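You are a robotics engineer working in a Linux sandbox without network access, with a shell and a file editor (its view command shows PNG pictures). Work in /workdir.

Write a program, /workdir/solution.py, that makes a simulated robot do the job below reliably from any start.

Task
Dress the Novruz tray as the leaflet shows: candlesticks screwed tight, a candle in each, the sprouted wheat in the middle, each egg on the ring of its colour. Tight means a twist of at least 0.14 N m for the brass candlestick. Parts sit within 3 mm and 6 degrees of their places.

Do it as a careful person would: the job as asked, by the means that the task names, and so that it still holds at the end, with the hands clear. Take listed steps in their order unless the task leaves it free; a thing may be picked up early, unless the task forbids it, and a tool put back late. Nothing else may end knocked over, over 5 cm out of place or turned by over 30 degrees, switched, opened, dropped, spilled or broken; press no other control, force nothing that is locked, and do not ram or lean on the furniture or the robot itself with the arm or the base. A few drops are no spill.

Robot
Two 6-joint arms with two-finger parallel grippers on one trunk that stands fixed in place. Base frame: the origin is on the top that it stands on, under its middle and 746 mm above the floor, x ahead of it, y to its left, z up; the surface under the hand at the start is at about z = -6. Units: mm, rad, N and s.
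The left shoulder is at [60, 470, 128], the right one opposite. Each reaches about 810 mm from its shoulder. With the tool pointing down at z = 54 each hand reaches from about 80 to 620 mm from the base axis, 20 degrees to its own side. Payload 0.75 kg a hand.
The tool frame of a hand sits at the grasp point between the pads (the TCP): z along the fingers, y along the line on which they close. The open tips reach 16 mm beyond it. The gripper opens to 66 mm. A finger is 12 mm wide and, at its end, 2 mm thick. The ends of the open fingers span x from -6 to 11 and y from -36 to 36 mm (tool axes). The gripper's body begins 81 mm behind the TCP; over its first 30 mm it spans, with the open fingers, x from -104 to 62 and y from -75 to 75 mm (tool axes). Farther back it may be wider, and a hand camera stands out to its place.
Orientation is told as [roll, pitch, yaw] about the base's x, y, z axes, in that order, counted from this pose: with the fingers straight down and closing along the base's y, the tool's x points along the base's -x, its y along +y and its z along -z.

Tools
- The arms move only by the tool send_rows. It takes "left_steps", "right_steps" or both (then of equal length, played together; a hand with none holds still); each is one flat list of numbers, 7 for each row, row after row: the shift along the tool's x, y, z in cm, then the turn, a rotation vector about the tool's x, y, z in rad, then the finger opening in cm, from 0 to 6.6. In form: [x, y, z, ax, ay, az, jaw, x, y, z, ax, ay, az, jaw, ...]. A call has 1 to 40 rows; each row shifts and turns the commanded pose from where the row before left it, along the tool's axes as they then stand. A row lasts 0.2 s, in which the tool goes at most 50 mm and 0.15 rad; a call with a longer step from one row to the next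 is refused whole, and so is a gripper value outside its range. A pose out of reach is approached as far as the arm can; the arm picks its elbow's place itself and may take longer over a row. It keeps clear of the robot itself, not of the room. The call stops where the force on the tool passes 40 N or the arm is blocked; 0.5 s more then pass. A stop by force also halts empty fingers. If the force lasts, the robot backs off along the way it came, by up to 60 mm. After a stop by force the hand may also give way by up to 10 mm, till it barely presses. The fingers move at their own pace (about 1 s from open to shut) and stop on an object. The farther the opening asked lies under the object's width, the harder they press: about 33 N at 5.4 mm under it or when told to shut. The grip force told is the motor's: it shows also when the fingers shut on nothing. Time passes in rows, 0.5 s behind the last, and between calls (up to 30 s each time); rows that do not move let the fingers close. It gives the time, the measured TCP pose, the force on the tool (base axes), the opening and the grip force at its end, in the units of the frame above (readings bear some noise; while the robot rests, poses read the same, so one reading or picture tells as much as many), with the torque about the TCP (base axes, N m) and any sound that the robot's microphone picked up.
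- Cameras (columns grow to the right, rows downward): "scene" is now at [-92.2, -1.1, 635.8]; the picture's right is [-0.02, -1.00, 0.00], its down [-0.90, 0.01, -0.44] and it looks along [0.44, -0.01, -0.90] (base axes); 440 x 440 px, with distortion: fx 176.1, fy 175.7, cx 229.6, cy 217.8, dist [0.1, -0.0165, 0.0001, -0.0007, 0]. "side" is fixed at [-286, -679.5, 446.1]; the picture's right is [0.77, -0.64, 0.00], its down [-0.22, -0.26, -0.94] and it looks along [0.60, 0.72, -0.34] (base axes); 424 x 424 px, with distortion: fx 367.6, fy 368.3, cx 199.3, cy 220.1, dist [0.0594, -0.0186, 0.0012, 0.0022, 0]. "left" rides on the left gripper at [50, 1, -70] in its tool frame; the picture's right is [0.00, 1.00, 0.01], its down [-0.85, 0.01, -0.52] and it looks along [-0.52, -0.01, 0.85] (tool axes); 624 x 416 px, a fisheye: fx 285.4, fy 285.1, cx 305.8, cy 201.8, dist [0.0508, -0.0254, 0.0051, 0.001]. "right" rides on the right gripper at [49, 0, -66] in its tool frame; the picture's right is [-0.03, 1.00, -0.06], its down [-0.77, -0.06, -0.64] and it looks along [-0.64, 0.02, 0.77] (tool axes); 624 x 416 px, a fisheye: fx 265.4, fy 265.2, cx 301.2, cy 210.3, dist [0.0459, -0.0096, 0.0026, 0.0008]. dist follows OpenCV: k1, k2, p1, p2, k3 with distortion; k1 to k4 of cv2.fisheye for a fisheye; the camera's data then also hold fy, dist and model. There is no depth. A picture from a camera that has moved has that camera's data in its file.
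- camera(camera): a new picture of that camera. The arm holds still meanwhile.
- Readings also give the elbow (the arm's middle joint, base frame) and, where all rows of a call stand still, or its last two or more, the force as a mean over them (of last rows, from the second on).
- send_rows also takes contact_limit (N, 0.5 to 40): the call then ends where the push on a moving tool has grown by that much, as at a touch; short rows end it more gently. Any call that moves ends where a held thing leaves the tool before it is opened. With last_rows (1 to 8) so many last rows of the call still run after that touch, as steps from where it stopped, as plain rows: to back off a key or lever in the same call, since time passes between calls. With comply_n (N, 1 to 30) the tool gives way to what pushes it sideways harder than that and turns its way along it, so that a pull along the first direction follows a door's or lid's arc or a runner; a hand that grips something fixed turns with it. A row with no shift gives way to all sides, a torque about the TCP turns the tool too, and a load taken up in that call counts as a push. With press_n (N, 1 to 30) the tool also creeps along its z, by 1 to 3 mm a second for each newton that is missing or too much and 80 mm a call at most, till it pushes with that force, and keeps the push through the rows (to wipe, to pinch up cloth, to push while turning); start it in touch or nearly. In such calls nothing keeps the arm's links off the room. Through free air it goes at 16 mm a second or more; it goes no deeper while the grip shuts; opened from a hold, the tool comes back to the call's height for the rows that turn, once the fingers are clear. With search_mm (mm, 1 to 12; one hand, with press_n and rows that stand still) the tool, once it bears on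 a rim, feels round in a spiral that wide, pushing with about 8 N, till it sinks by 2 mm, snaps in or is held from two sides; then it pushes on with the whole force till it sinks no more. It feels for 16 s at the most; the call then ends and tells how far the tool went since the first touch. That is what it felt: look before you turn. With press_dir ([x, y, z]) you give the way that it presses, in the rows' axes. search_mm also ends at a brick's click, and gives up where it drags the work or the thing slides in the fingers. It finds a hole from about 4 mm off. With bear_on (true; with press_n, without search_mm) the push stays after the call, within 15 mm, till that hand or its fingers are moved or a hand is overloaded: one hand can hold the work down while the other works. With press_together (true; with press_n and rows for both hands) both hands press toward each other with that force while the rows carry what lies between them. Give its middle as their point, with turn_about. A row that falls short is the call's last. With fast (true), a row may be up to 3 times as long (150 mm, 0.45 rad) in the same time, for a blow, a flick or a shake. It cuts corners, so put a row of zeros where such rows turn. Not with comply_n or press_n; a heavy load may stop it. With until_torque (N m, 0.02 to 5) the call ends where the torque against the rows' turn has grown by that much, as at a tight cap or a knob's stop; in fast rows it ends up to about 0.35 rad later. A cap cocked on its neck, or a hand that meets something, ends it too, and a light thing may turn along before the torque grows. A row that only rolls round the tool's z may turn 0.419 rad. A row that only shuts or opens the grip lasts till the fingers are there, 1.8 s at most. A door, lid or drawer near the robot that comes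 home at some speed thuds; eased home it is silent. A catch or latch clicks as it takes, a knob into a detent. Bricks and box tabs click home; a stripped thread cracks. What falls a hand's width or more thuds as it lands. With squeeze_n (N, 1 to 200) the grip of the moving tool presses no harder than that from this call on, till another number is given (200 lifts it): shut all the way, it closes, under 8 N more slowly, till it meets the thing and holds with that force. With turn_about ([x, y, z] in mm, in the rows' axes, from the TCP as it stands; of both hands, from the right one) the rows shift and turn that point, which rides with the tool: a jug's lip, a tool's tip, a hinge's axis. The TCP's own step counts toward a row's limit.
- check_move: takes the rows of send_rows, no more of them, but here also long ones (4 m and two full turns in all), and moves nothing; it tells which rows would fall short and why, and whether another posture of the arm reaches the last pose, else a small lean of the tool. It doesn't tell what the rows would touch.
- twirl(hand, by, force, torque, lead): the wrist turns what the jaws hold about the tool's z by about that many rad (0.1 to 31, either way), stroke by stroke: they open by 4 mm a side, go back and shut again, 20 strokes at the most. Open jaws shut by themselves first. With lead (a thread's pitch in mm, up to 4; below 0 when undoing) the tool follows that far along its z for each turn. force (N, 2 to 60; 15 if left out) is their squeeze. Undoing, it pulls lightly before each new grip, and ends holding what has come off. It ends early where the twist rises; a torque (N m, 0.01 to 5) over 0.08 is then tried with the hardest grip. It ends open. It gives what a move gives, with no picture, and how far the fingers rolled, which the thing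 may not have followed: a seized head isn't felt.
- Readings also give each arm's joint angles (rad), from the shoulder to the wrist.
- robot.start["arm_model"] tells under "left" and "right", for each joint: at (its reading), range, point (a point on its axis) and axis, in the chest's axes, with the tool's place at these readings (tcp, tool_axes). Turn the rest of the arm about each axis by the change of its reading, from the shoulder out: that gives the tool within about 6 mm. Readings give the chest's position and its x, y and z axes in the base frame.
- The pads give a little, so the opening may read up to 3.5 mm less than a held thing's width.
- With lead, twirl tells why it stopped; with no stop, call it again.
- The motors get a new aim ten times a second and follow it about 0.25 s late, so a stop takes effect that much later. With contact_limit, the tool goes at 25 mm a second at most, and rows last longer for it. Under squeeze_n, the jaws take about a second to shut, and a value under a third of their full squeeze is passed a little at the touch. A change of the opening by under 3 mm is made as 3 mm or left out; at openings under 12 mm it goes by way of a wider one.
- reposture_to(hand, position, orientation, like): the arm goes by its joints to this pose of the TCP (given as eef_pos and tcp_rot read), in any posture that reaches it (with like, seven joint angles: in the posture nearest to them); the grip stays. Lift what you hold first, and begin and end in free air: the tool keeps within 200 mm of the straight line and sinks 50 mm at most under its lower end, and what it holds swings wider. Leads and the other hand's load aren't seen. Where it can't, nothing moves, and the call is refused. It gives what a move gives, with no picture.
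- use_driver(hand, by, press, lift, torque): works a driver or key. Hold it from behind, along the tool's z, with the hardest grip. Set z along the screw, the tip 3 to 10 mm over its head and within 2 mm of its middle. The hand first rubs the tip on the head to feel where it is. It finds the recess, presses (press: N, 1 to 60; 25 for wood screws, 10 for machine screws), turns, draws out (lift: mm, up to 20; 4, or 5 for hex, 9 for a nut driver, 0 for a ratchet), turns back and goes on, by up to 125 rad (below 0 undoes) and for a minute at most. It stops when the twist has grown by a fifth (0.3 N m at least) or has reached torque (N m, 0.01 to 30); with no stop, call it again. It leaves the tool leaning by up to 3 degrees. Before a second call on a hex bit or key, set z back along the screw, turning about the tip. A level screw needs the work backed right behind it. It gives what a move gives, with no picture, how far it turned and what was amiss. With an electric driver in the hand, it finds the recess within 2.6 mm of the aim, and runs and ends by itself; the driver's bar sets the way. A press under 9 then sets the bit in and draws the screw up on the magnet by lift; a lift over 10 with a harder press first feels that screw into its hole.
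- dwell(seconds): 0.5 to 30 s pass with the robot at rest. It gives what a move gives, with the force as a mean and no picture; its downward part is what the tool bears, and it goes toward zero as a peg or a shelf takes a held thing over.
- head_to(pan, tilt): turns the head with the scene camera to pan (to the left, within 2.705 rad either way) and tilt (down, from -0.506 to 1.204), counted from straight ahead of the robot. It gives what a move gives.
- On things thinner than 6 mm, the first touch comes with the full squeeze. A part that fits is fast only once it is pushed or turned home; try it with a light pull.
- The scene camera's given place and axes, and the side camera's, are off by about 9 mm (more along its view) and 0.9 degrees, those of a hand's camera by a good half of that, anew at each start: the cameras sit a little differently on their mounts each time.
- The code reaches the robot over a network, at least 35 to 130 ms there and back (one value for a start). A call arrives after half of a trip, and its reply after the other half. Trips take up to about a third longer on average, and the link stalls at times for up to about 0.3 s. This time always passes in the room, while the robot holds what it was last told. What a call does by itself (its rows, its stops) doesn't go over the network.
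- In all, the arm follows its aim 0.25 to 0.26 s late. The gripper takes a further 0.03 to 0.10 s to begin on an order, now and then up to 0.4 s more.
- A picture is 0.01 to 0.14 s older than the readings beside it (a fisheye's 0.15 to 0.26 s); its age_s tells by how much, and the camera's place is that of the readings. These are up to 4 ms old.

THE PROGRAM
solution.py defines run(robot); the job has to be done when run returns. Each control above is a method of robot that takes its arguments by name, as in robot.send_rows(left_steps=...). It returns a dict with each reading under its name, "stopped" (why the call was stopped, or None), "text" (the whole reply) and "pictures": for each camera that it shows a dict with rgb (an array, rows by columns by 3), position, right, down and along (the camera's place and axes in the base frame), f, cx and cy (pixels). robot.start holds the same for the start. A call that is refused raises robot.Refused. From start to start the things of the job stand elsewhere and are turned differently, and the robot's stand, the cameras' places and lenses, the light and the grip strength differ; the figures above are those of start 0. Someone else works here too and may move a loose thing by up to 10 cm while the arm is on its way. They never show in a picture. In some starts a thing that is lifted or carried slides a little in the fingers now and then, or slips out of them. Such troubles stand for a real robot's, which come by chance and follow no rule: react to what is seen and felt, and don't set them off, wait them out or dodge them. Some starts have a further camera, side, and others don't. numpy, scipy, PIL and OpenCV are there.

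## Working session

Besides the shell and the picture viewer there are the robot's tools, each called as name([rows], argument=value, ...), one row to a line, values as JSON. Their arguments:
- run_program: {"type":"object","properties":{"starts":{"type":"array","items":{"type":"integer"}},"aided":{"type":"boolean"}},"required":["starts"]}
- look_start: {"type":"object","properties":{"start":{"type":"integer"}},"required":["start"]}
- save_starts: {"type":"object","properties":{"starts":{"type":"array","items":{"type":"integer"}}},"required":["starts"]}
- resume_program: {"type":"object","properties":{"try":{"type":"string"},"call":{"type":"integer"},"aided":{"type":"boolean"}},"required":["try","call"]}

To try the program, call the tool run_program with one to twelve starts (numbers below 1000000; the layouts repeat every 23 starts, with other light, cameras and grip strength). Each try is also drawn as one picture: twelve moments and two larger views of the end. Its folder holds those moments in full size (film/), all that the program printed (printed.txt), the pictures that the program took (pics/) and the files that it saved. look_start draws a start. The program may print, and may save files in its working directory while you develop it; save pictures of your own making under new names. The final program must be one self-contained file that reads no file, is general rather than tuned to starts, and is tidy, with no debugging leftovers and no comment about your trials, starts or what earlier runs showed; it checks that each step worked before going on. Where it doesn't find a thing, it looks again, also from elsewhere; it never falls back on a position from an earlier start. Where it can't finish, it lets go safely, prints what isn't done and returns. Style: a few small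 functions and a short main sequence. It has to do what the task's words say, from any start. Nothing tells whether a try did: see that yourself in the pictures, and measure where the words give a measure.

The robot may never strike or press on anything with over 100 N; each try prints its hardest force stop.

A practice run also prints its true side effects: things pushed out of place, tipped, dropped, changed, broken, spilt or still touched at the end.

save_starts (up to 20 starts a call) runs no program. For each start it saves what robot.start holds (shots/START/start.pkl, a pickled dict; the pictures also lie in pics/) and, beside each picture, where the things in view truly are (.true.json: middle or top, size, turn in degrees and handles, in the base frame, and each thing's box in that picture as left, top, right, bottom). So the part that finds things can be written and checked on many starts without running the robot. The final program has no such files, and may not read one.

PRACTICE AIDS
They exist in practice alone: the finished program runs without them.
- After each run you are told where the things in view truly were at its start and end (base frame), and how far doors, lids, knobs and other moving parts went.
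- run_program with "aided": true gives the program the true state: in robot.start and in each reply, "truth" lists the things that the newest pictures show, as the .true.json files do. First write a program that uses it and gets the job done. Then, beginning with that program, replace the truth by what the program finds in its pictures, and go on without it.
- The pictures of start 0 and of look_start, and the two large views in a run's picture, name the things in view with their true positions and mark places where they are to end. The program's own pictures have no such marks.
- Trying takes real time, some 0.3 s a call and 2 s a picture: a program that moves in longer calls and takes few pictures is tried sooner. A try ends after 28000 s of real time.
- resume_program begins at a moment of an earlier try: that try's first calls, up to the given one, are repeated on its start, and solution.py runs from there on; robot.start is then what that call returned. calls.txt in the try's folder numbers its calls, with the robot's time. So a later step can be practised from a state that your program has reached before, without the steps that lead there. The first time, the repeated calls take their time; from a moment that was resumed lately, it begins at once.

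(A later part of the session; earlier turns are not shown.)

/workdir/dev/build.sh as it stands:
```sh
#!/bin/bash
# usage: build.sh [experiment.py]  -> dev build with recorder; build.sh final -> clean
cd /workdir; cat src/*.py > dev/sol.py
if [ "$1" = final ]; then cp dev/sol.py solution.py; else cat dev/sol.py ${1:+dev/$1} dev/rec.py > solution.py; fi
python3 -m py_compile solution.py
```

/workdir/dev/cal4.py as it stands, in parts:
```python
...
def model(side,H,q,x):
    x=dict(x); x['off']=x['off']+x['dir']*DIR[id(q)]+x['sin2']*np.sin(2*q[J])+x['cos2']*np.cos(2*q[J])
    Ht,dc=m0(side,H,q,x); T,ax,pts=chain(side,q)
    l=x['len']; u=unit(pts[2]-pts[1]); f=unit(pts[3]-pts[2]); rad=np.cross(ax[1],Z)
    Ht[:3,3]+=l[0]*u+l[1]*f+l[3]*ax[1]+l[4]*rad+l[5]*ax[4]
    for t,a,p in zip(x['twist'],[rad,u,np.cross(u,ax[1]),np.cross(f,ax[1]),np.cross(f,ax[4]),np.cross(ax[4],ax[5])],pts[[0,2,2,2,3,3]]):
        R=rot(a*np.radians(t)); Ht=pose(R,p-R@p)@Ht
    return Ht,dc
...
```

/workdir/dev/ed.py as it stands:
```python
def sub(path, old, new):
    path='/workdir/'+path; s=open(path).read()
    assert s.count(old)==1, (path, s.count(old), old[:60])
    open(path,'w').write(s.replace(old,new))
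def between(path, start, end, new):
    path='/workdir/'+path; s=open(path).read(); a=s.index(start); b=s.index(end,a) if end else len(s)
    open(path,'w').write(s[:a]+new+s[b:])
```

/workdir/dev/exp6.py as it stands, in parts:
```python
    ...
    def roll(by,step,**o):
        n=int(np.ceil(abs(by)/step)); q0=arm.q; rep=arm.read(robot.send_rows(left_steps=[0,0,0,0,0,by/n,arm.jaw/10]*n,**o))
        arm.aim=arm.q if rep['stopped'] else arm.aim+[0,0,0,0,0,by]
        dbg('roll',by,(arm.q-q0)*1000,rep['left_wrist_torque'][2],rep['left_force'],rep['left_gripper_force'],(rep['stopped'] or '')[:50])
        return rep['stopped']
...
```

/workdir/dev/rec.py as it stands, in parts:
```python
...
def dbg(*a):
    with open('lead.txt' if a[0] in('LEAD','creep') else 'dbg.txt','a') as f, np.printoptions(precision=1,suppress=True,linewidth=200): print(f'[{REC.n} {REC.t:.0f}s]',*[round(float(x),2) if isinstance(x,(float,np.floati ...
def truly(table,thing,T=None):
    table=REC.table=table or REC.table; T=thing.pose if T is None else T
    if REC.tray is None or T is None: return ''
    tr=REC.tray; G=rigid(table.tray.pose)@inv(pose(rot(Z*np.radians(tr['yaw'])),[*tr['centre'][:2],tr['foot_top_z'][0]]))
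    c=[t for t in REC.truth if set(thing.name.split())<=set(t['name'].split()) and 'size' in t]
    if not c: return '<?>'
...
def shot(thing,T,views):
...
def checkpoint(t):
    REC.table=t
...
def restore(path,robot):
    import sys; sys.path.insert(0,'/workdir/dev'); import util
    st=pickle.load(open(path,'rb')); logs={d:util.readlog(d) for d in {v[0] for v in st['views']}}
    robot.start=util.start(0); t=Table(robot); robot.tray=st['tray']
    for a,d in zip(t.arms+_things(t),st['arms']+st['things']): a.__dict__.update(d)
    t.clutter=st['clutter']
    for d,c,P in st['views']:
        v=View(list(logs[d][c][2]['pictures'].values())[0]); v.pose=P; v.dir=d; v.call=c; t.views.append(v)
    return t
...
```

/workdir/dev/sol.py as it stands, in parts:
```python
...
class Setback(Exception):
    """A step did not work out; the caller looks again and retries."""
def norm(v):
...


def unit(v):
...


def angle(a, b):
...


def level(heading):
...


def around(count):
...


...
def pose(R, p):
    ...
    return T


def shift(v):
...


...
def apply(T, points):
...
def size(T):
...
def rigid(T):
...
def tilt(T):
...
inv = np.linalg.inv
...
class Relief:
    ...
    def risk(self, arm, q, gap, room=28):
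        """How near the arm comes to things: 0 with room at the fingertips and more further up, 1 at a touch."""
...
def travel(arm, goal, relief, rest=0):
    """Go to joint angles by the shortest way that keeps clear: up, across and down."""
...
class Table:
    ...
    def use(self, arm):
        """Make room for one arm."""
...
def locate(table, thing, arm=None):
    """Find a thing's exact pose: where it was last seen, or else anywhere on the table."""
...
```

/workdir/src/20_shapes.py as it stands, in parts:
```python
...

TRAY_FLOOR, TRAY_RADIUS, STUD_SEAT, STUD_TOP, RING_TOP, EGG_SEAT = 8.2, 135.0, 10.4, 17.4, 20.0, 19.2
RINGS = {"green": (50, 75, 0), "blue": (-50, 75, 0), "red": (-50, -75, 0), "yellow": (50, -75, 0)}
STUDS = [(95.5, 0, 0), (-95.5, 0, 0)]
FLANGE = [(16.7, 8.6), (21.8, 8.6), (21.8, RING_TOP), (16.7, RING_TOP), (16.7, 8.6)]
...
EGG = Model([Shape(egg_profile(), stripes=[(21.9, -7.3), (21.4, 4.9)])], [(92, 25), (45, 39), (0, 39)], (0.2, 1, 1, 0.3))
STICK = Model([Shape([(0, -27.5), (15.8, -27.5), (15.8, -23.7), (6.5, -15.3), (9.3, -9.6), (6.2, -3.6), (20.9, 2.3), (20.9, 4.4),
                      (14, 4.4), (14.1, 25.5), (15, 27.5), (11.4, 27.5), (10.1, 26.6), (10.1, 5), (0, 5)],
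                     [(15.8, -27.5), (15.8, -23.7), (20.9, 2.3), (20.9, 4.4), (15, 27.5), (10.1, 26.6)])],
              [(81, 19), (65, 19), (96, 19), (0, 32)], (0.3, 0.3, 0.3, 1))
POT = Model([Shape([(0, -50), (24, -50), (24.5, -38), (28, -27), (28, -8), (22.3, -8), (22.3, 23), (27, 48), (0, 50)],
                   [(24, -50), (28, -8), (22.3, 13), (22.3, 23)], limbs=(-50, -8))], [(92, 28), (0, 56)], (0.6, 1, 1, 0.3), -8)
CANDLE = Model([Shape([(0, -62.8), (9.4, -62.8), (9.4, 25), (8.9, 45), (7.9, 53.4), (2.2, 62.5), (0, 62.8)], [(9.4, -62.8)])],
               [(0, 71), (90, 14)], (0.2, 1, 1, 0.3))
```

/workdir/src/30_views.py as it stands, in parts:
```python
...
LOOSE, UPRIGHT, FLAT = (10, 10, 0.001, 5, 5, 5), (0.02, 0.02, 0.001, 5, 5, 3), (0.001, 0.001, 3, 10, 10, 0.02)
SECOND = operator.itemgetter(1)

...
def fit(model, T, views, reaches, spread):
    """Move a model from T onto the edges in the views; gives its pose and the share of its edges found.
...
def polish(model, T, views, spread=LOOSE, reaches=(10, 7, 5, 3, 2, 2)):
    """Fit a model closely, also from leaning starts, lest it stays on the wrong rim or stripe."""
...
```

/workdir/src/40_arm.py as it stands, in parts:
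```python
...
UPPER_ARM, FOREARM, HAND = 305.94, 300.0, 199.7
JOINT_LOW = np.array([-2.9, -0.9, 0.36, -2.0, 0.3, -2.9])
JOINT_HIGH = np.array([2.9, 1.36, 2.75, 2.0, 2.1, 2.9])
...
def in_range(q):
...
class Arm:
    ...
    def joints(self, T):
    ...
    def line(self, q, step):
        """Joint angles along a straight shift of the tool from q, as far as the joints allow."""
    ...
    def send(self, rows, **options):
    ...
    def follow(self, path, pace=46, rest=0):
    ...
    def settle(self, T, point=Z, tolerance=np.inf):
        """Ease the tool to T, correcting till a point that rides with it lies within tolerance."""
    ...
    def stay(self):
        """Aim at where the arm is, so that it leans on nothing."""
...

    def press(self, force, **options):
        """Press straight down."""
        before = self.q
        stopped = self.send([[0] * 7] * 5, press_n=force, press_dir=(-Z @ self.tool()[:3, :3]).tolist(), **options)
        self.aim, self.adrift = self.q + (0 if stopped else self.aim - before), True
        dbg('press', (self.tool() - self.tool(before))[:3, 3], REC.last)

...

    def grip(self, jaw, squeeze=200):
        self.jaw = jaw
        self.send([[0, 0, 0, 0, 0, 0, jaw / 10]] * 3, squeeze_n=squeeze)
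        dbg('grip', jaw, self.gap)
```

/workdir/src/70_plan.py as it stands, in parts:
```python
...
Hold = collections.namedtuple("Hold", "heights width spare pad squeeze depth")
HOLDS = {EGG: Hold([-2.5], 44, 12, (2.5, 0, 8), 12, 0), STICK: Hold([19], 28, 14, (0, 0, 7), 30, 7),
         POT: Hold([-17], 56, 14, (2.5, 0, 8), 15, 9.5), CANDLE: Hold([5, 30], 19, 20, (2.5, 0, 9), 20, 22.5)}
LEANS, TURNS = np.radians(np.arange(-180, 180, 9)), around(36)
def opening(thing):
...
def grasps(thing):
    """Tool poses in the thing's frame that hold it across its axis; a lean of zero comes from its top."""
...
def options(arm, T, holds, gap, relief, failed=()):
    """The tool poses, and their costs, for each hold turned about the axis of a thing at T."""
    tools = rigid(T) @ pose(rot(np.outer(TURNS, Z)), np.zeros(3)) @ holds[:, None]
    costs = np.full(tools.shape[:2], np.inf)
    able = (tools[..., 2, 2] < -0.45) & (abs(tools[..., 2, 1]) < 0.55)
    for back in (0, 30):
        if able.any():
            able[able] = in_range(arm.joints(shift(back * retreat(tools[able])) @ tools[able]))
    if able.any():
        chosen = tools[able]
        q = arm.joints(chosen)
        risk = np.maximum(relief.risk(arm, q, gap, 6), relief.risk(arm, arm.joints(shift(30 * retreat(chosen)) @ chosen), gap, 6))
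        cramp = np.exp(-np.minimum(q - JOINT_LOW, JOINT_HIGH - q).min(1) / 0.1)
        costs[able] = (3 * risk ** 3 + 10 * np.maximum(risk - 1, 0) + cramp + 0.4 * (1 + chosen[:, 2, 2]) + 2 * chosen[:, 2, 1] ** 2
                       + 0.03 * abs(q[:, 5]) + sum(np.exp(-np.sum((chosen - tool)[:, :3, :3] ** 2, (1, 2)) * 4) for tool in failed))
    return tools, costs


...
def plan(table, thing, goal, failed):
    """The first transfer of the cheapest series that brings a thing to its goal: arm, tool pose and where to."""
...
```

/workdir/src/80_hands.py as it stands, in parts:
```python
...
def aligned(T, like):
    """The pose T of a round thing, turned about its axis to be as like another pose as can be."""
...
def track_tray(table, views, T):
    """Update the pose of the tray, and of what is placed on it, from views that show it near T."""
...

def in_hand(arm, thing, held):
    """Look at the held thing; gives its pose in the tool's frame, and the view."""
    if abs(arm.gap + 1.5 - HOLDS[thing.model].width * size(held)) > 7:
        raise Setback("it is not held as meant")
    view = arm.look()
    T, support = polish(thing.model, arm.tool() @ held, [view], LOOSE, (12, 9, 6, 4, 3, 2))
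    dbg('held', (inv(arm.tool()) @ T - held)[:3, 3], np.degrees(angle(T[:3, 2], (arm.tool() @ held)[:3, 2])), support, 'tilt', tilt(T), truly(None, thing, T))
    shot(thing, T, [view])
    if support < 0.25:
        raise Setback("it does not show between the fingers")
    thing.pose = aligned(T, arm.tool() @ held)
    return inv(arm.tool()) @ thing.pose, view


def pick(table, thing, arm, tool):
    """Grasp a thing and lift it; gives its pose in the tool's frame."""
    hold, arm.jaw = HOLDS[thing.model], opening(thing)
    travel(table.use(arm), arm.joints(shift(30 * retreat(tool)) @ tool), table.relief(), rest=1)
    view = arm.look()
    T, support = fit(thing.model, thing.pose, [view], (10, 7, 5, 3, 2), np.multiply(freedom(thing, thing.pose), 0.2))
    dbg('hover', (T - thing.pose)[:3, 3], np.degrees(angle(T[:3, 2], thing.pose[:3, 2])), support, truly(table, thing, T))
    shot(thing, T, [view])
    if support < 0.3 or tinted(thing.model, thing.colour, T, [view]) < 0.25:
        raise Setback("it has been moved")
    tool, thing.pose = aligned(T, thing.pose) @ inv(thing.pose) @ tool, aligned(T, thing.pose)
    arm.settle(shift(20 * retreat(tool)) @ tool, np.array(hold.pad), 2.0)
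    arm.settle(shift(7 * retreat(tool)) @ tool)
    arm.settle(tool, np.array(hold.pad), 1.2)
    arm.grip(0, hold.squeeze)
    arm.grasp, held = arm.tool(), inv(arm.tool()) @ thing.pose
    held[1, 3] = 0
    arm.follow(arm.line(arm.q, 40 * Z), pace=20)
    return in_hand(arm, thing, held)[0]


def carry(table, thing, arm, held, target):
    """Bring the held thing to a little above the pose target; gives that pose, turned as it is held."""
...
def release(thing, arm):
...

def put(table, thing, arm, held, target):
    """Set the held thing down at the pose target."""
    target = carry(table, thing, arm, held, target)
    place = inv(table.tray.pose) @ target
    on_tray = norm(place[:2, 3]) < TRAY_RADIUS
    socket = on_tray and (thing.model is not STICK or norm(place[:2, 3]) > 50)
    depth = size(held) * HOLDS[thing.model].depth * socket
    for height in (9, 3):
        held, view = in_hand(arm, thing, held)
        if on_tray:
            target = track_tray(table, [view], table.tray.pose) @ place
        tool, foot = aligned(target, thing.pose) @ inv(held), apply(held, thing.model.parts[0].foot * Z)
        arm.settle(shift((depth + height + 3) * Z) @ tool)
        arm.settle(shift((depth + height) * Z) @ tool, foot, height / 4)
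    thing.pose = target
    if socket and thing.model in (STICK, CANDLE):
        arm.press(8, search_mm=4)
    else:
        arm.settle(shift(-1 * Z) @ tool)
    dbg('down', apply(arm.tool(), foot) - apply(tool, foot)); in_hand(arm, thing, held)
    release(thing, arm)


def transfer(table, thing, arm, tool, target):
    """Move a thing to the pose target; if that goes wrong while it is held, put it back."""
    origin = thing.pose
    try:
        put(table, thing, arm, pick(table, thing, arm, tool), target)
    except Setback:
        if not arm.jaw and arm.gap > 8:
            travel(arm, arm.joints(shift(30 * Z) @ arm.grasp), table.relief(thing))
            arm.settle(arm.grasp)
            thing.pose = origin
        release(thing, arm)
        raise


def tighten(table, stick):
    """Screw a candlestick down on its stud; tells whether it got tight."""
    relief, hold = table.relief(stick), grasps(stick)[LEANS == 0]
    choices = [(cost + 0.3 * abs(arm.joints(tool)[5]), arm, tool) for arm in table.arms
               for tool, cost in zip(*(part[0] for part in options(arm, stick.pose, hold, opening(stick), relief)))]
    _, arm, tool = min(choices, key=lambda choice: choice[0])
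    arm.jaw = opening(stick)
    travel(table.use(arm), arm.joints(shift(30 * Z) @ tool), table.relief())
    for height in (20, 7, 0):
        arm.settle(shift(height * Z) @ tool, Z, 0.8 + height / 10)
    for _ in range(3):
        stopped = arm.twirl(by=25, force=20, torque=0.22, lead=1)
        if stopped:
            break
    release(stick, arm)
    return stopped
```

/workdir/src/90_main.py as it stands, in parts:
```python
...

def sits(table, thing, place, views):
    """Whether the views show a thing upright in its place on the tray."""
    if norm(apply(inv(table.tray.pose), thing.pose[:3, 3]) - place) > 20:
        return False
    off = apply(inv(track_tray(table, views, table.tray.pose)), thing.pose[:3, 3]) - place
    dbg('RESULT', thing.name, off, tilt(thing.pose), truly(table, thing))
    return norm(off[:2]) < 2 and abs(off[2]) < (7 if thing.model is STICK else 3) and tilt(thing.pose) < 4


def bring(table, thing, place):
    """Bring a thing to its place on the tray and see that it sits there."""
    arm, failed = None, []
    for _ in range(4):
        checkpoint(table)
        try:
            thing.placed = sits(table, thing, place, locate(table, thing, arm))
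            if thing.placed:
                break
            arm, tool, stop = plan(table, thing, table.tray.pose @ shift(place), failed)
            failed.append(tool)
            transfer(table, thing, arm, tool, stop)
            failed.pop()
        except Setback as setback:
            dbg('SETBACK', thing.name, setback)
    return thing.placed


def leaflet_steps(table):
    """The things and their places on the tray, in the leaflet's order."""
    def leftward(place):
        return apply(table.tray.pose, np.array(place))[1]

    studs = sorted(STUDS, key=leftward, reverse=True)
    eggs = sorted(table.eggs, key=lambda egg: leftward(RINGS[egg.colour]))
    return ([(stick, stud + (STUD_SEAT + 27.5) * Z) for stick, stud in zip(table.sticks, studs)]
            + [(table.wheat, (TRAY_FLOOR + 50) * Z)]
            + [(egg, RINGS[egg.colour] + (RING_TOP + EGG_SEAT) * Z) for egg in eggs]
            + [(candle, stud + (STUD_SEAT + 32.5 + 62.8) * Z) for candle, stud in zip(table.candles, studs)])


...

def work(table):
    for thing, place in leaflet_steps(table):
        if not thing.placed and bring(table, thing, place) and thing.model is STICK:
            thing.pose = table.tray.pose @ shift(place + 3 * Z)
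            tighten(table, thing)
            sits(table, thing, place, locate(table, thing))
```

```bash
cd /workdir && cat > /tmp/e.py <<'EOF'
import sys; sys.path.insert(0,'/workdir/dev')
from ed import *
sub('src/20_shapes.py','8.2, 135.0, 10.4, 17.4, 20.0, 19.2','8.2, 135.0, 11.0, 19.5, 20.0, 19.2')
sub('src/20_shapes.py','STUDS = [(95.5, 0, 0), (-95.5, 0, 0)]','STUDS = [(96, 0, 0), (-96, 0, 0)]')
between('src/40_arm.py','    def press(self','    def grip(self','''    def roll(self, by, torque):
        """Turn the wrist, slowly, till the twist has grown by torque; tells whether it has."""
        stopped = self.send([[0, 0, 0, 0, 0, by / 40, self.jaw / 10]] * 40, until_torque=torque)
        self.aim = self.q if stopped else self.aim + [0, 0, 0, 0, 0, by]
        self.adrift = self.adrift or stopped
        dbg('roll', by, self.q[5], self.gap, REC.last)
        if stopped and "torque" not in stopped:
            raise Setback(stopped)
        return bool(stopped)

''')
sub('src/70_plan.py','STICK: Hold([19], 28, 14, (0, 0, 7), 30, 7)','STICK: Hold([19], 28, 14, (0.5, 0, 7), 200, 4.5)')
between('src/80_hands.py','def put(','def transfer(','''def put(table, thing, arm, held, target):
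    """Set the held thing down at the pose target; if it stands on a rim, lift it and aim a little aside."""
    target = carry(table, thing, arm, held, target)
    place = inv(table.tray.pose) @ target
    on_tray, depth = norm(place[:2, 3]) < TRAY_RADIUS, size(held) * HOLDS[thing.model].depth

    def lower(height, aside=0, tolerance=np.inf):
        tool, foot = aligned(target, thing.pose) @ inv(held), apply(held, thing.model.parts[0].foot * Z)
        arm.settle(shift(height * Z + aside) @ tool, foot, tolerance)

    def look():
        nonlocal held, target
        held, view = in_hand(arm, thing, held)
        if on_tray:
            target = track_tray(table, [view], table.tray.pose) @ place
        dbg('  rel', apply(thing.pose, thing.model.parts[0].foot * Z) - apply(target, thing.model.parts[0].foot * Z))
        return thing.pose[2, 3] - target[2, 3]

    look()
    lower(depth + 9, tolerance=2)
    look()
    for aside in [0, *1.2 * level(around(5)[[0, 2, 4, 1, 3]])]:
        lower(depth + 6, aside)
        lower(depth + 2.5, aside, 0.6)
        lower(-1.5, aside)
        if look() < 2.2:
            return release(thing, arm)
    lower(depth + 9)
    raise Setback("it does not go into its seat")


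''')
between('src/80_hands.py','def tighten(',None,'''def widest_stroke(table, stick):
    """The arm, tool pose and angle of the longest free turn of a hand on an upright candlestick."""
    relief, rolls, strokes = table.relief(stick), np.arange(-2.7, 2.71, 0.1), []
    for arm in table.arms:
        q = np.tile(arm.joints(rigid(stick.pose) @ grasps(stick)[LEANS == 0][0]), (len(rolls), 1))
        q[:, 5] = rolls
        runs, count = ndimage.label(in_range(q) & (relief.risk(arm, q, opening(stick), 6) < 0.6))
        strokes += [(arm, arm.tool(q[run][0]), np.ptp(rolls[run])) for run, in ndimage.find_objects(runs, count)]
    if not strokes:
        raise Setback("there is no room to turn it")
    return max(strokes, key=lambda stroke: stroke[2] - norm(stroke[1][:3, 3] - stroke[0].shoulder) / 100)


def tighten(table, stick, place):
    """Screw a candlestick down on its stud stroke by stroke, and pull it tight with a last slow turn."""
    stick.pose = table.tray.pose @ shift(place)
    arm, tool, stroke = widest_stroke(table, stick)
    arm.jaw, resisted = opening(stick), False
    travel(table.use(arm), arm.joints(shift(30 * Z) @ tool), table.relief())
    arm.settle(shift(20 * Z) @ tool, Z, 2)
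    reach = tool[:3, 3] - stick.pose[:3, 3]
    for _ in range(6 + int(30 / stroke)):
        view = arm.look()
        seat = track_tray(table, [view], table.tray.pose) @ shift(place - THREAD * Z)
        stick.pose, support = fit(STICK, shift((stick.pose - seat)[2, 3] * Z) @ seat, [view], (10, 7, 5, 3, 2, 2), (0.02, 0.02, 0.001, 0.1, 0.1, 5))
        height = stick.pose[2, 3] - seat[2, 3]
        dbg('stroke', (stick.pose - seat)[:3, 3], support, truly(table, stick)); shot(stick, stick.pose, [view])
        if support < 0.3:
            raise Setback("it has come off its stud")
        arm.settle(pose(tool[:3, :3], stick.pose[:3, 3] + reach), Z, 0.8)
        grip(stick, arm)
        last = resisted and height < 1.5
        resisted = arm.roll(0.6, TIGHT) if last else arm.roll(stroke, 0.07)
        arm.stay()
        arm.grip(opening(stick))
        if last and resisted:
            return arm.follow(arm.line(arm.q, 30 * Z), pace=10)
        arm.follow([np.r_[arm.q[:5], arm.joints(tool)[5]]])
    raise Setback("it does not get tight")
''')
between('src/80_hands.py','def in_hand(','def pick(','''def check_grip(thing, arm):
    if abs(arm.gap + 0.5 - HOLDS[thing.model].width * size(thing.pose)) > 6:
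        raise Setback("it is not held as meant")


def grip(thing, arm):
    arm.grip(0, HOLDS[thing.model].squeeze)
    check_grip(thing, arm)


def in_hand(arm, thing, held):
    """Look at the held thing; gives its pose in the tool's frame, and the view."""
    check_grip(thing, arm)
    view, reaches = arm.look(), (12, 9, 6, 4, 3, 2)
    T, support = fit(thing.model, arm.tool() @ held, [view], reaches, SNUG)
    if support < 0.6:
        T, support = max((T, support + 0.08), polish(thing.model, T, [view], LOOSE, reaches), key=SECOND)
    dbg('held', (inv(arm.tool()) @ T - held)[:3, 3], np.degrees(angle(T[:3, 2], (arm.tool() @ held)[:3, 2])), support, 'tilt', tilt(T), truly(None, thing, T))
    shot(thing, T, [view])
    if support < 0.3:
        raise Setback("it does not show between the fingers")
    thing.pose = aligned(T, arm.tool() @ held)
    return inv(arm.tool()) @ thing.pose, view


''')
sub('src/80_hands.py','''    arm.grip(0, hold.squeeze)
    arm.grasp, held = arm.tool(), inv(arm.tool()) @ thing.pose
''','''    arm.grasp, held = arm.tool(), inv(arm.tool()) @ thing.pose
    grip(thing, arm)
''')
sub('src/30_views.py','SECOND = ','SNUG = (1, 1, 0.001, 0.5, 0.5, 0.5)\nSECOND = ')
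sub('src/20_shapes.py','RINGS = {','THREAD, TIGHT = 4.0, 0.21\nRINGS = {')
between('src/90_main.py','def sits(','def leaflet_steps(','''def sits(table, thing, place, views):
    """Whether the views show a thing upright in its place on the tray."""
    if norm(apply(inv(table.tray.pose), thing.pose[:3, 3]) - place) > 20:
        return False
    off = apply(inv(track_tray(table, views, table.tray.pose)), thing.pose[:3, 3]) - place
    dbg('RESULT', thing.name, off, tilt(thing.pose), truly(table, thing))
    aside, above, lean = {STICK: (10, 10, 10), POT: (4, 3, 5), EGG: (3, 4, 4), CANDLE: (6, 3, 6)}[thing.model]
    return norm(off[:2]) < aside and off[2] < above and tilt(thing.pose) < lean


def bring(table, thing, place):
    """Bring a thing to its place on the tray and see that it sits there."""
    arm, failed = None, []
    for _ in range(4):
        checkpoint(table)
        try:
            if sits(table, thing, place, locate(table, thing, arm)):
                if thing.model is STICK:
                    tighten(table, thing, place)
                thing.placed = True
                break
            arm, tool, stop = plan(table, thing, table.tray.pose @ shift(place), failed)
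            failed.append(tool)
            transfer(table, thing, arm, tool, stop)
            failed.pop()
        except Setback as setback:
            dbg('SETBACK', thing.name, setback)
            for hand in table.arms:
                if not hand.jaw:
                    release(thing, hand)
    return thing.placed


''')
sub('src/90_main.py','(STUD_SEAT + 27.5) * Z','(STUD_SEAT + THREAD + 27.5) * Z')
between('src/90_main.py','def work(',None,'''def work(table):
    for thing, place in leaflet_steps(table):
        if not thing.placed:
            bring(table, thing, place)
''')
EOF
python3 /tmp/e.py && dev/build.sh && cat dev/t4.py | head -30; grep -h held runs/012_start*/dbg.txt
```

```text
from sol import *; from util import *
np.set_printoptions(precision=2,suppress=True,linewidth=170)
def rect(w,T,e1,e2,r1,r2,res=0.25,step=10):
    a=np.arange(*r1,res); b=np.arange(*r2,res)
    P=a[None,:,None]*e1+b[:,None,None]*e2
    uv=np.float32(w.project(apply(T,P.reshape(-1,3))).reshape(len(b),len(a),2))
    im=cv2.remap(w.lens['rgb'],uv[...,0],uv[...,1],cv2.INTER_CUBIC)
    im=np.uint8(255*(im/255)**0.6); g=im.copy()
    for v in range(int(np.ceil(r1[0]/step)*step),r1[1],step):
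        x=int((v-r1[0])/res); cv2.line(g,(x,0),(x,len(b)),(0,255,255),1); cv2.putText(im,str(v),(x+1,10),0,0.35,(255,255,0))
    for v in range(int(np.ceil(r2[0]/step)*step),r2[1],step):
        y=int((v-r2[0])/res); cv2.line(g,(0,y),(len(a),y),(0,255,255),1); cv2.putText(im,str(v),(0,y-1),0,0.35,(255,255,0))
    return cv2.addWeighted(im,.8,g,.2,0)
if __name__=='__main__':
    out,V=views_of(5,0,View); H=[w for w in V if w.tag in('hand','jaw')]
    for w in H:
        if w.tag=='hand': print(apply(inv(w.d['other']),w.pose[:3,3]),w.d['ogap'])
    sheet([w.lens['rgb'] for w in H],4,'a.png',0.7)
def gauge(tray,s):
    tr=truth(s%23)[0]; return pose(tray[:3,:3]/size(tray),tray[:3,3])@inv(pose(rot(Z*np.radians(tr['yaw'])),[*tr['centre'][:2],tr['foot_top_z'][0]]))
SETS=[(8,s) for s in (4,8,9,11,15,16,18,19)]+[(5,0),(5,22)]
def show(m,T,w,size=260,reach=2):
    M=w.match(m,T,reach); P,_,_=m.edges(apply(inv(T),w.pose[:3,3]))
    return overlay(w,[(w.project(apply(T,P)),(0,255,255)),(M.targets,(255,0,255))],size=size,pad=8)
def side(w,T,hw,hh,res):
    e=apply(inv(T),w.pose[:3,3]); return rect(w,T,unit(np.cross(Z,e)),Z,(-hw,hw),(-hh,hh),res,5)
[89 154s] held [0.2 0.1 0.3] 0.11 0.69 tilt 81.74 <err -1.3 -0.8 0.1 tilt 81>
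[92 159s] held [-0.  -0.1  0.3] 0.15 0.61 tilt 0.59 <err 0.6 -0.1 1.2 tilt 0>
[95 162s] held [-0.  -0.1 -0. ] 0.05 0.69 tilt 0.16 <err 1.5 0.6 1.5 tilt 0>
[99 182s] held [ 0.3 -0.  -0.6] 2.66 0.62 tilt 1.05 <err -2.4 -2.1 0.4 tilt 0>
[117 212s] held [ 0.6 -0.1  1.4] 2.82 0.63 tilt 5.03 <err -8.7 6.0 -4.5 tilt 5>
[120 214s] held [-1.1 -0.   2.1] 2.03 0.73 tilt 0.63 <err 0.6 10.3 -0.2 tilt 1>
[127 222s] held [0.7 0.5 0.8] 2.51 0.69 tilt 2.85 <err -0.6 3.3 -1.8 tilt 3>
[135 248s] held [ 1.6  0.3 -0.6] 1.12 0.66 tilt 0.26 <err 0.5 2.2 1.3 tilt 0>
[163 290s] held [-0.7  0.1  0.4] 1.6 0.72 tilt 79.78 <err -23.0 8.0 -0.8 tilt 79>
[166 295s] held [ 0.3  0.2 -1.7] 0.66 0.65 tilt 0.4 <err -2.1 6.4 1.4 tilt 1>
[170 298s] held [ 0.5 -0.   1.2] 2.56 0.55 tilt 2.38 <err 0.9 -0.9 0.7 tilt 0>
[176 322s] held [-0.8  0.1  0.3] 3.36 0.66 tilt 1.74 <err -0.1 -0.0 0.2 tilt 1>
[263 450s] held [0.6 0.  0.2] 1.44 0.64 tilt 77.15 <err 1.8 -1.2 0.9 tilt 81>
[266 454s] held [ 0.8  0.3 -0.4] 2.37 0.57 tilt 1.82 <err 0.4 -0.8 3.7 tilt 1>
[270 458s] held [ 0.8 -0.1 -0.5] 0.5 0.59 tilt 0.47 <err 0.3 -0.4 3.5 tilt 2>
[279 485s] held [ 1.9  0.1 -1.5] 1.6 0.49 tilt 2.71 <err -1.4 -2.7 3.1 tilt 0>
[77 148s] held [ 0.   0.3 -1. ] 0.76 0.68 tilt 80.49 <err -2.4 -2.0 1.7 tilt 80>
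[80 153s] held [-0.  -0.1  0.1] 0.63 0.66 tilt 81.69 <err -1.7 1.6 1.2 tilt 81>
[83 156s] held [ 0.  -0.1 -0. ] 0.08 0.61 tilt 81.21 <err -1.4 1.1 1.1 tilt 80>
[89 162s] held [ 0.5  0.1 -0.5] 0.51 0.65 tilt 81.03 <err -1.5 0.6 1.4 tilt 79>
[108 196s] held [ 0.5  0.3 -0.6] 2.17 0.68 tilt 76.74 <err -0.8 -0.7 1.8 tilt 79>
[110 201s] held [ 1.  -0.5 -1.3] 0.44 0.64 tilt 0.33 <err 0.6 -0.1 2.7 tilt 3>
[113 204s] held [-0.   0.   0.1] 0.07 0.63 tilt 0.35 <err -0.8 -0.6 2.5 tilt 3>
[120 228s] press [ 1.1  1.  -5.3] {'stopped': 'stopped in row 5 (left hand): it sank and bears again, or is held from two sides; the commanded pose is now the measured one', 'the left tool went since the first touch': [-1.2, 1.0, -4.1]}
[121 228s] held [ 0.1 -0.3 -1.8] 1.53 0.71 tilt 0.48 <err 0.9 0.8 1.9 tilt 0>
[157 432s] held [ 0.7 -0.5 -0.7] 2.45 0.66 tilt 77.42 <err 0.3 0.5 1.8 tilt 80>
[159 437s] held [ 3.7  0.4 -3.6] 1.28 0.63 tilt 1.23 <err 0.6 0.1 7.1 tilt 3>
[164 442s] held [ 0.2  0.8 -0.4] 1.32 0.6 tilt 1.53 <err -0.4 -1.1 7.8 tilt 4>
[173 467s] held [ 1.4 -0.4 -1.8] 2.89 0.53 tilt 3.05 <err -1.5 -0.7 7.3 tilt 0>
[189 492s] held [-0.7 -0.4  0.4] 1.23 0.65 tilt 0.43 <err -4.2 -0.8 1.9 tilt 1>
[191 494s] held [ 0.  -0.1  0.2] 1.06 0.65 tilt 1.29 <err -3.9 -1.4 1.0 tilt 1>
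[194 497s] held [-0.  -0.1 -0. ] 0.3 0.71 tilt 0.15 <err -0.3 0.5 1.4 tilt 1>
[200 521s] held [ 0.1  0.1 -1.6] 0.61 0.61 tilt 1.34 <err -0.3 1.3 1.3 tilt 0>
```

```bash
cd /workdir && cat > /tmp/e.py <<'EOF'
import sys; sys.path.insert(0,'/workdir/dev')
from ed import *
sub('src/70_plan.py','''        costs[able] = (3 * risk''','''        blind = 4 * np.maximum(abs(chosen[:, :3, :3] @ GAZE @ unit(T[:3, 2])) - 0.8, 0)
        costs[able] = (blind + 3 * risk''')
sub('src/40_arm.py','JOINT_LOW = ','GAZE = np.array([-0.55, 0, 0.835])  # from a hand\'s camera to its pads\nJOINT_LOW = ')
EOF
python3 /tmp/e.py && dev/build.sh
```

```text
(no output)
```

run_program(starts=[15], aided=true)

```text
start 15: the program ran to its end; ended at 2042 s after 1210 calls; force stops 1, the hardest at 47 N; side effects: none; picture: runs/017_start15/film.png
truly, at the start (base frame, mm): copper novruz tray middle [266.0, 1.0, 8.0], turned -98.0 degrees; green dyed egg middle [72.0, 196.0, 18.0], turned 64.0 degrees; blue dyed egg middle [373.0, 337.0, 18.0], turned -151.0 degrees; yellow dyed egg middle [203.0, 389.0, 18.0], turned 68.0 degrees; red dyed egg middle [384.0, 152.0, 19.0], turned 144.0 degrees; red novruz candle middle [343.0, -244.0, 66.0], turned -91.0 degrees; red novruz candle middle [369.0, -279.0, 66.0], turned -14.0 degrees; pot of sprouted wheat middle [234.0, -366.0, 54.0], turned 120.0 degrees; brass candlestick middle [178.0, -200.0, 18.0], turned 102.0 degrees; brass candlestick middle [401.0, -225.0, 18.0], turned -7.0 degrees; leaflet middle [503.0, 61.0, 131.0], turned -87.0 degrees; candle board middle [295.0, -305.0, 15.0], turned -81.0 degrees; egg stand middle [231.0, 259.0, 8.0], turned -75.0 degrees; blue jeans middle [298.0, 502.0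, 33.0], its own corners (two of the hem, then the upper outer ends) [[460.0, 574.0, 22.0], [313.0, 605.0, 24.0], [206.0, 592.0, 1.0], [270.0, 501.0, 5.0]], the middle of its top edge [211.0, 509.0, 0.0], 24% lying open; yellow t-shirt middle [414.0, -550.0, 34.0], its own corners (two of the hem, then the upper outer ends) [[410.0, -469.0, 0.0], [436.0, -542.0, 0.0], [318.0, -576.0, 0.0], [480.0, -482.0, 1.0]], the middle of its top edge [371.0, -646.0, 0.0], 17% lying open
truly, at the end (base frame, mm): copper novruz tray middle [264.0, -7.0, 8.0], turned -99.0 degrees; green dyed egg middle [327.0, -66.0, 35.0], turned -129.0 degrees; blue dyed egg middle [341.0, 28.0, 35.0], turned -74.0 degrees; yellow dyed egg middle [103.0, 83.0, 18.0], turned -170.0 degrees; red dyed egg middle [200.0, 50.0, 35.0], turned 96.0 degrees; red novruz candle middle [375.0, -147.0, 8.0], turned 71.0 degrees; red novruz candle middle [374.0, -276.0, 66.0], turned -17.0 degrees; pot of sprouted wheat middle [339.0, -501.0, 24.0], turned 126.0 degrees; brass candlestick middle [285.0, -2.0, 25.0], turned 131.0 degrees; brass candlestick middle [249.0, -97.0, 35.0], turned 118.0 degrees; candle board middle [293.0, -306.0, 15.0], turned -81.0 degrees; blue jeans middle [296.0, 501.0, 32.0], its own corners (two of the hem, then the upper outer ends) [[459.0, 570.0, 27.0], [313.0, 604.0, 25.0], [204.0, 593.0, 2.0], [270.0, 501.0, 5.0]], the middle of its top edge [210.0, 509.0, 0.0], 24% lying open; leaflet middle [509.0, 60.0, 131.0], turned -88.0 degrees; egg stand middle [232.0, 262.0, 8.0], turned -75.0 degrees; tin of metal polish middle [648.0, -437.0, 30.0], turned -120.0 degrees; yellow t-shirt middle [415.0, -550.0, 29.0], its own corners (two of the hem, then the upper outer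 ends) [[412.0, -468.0, 0.0], [436.0, -542.0, 0.0], [320.0, -576.0, 0.0], [480.0, -482.0, 1.0]], the middle of its top edge [371.0, -647.0, 0.0], 17% lying open
```

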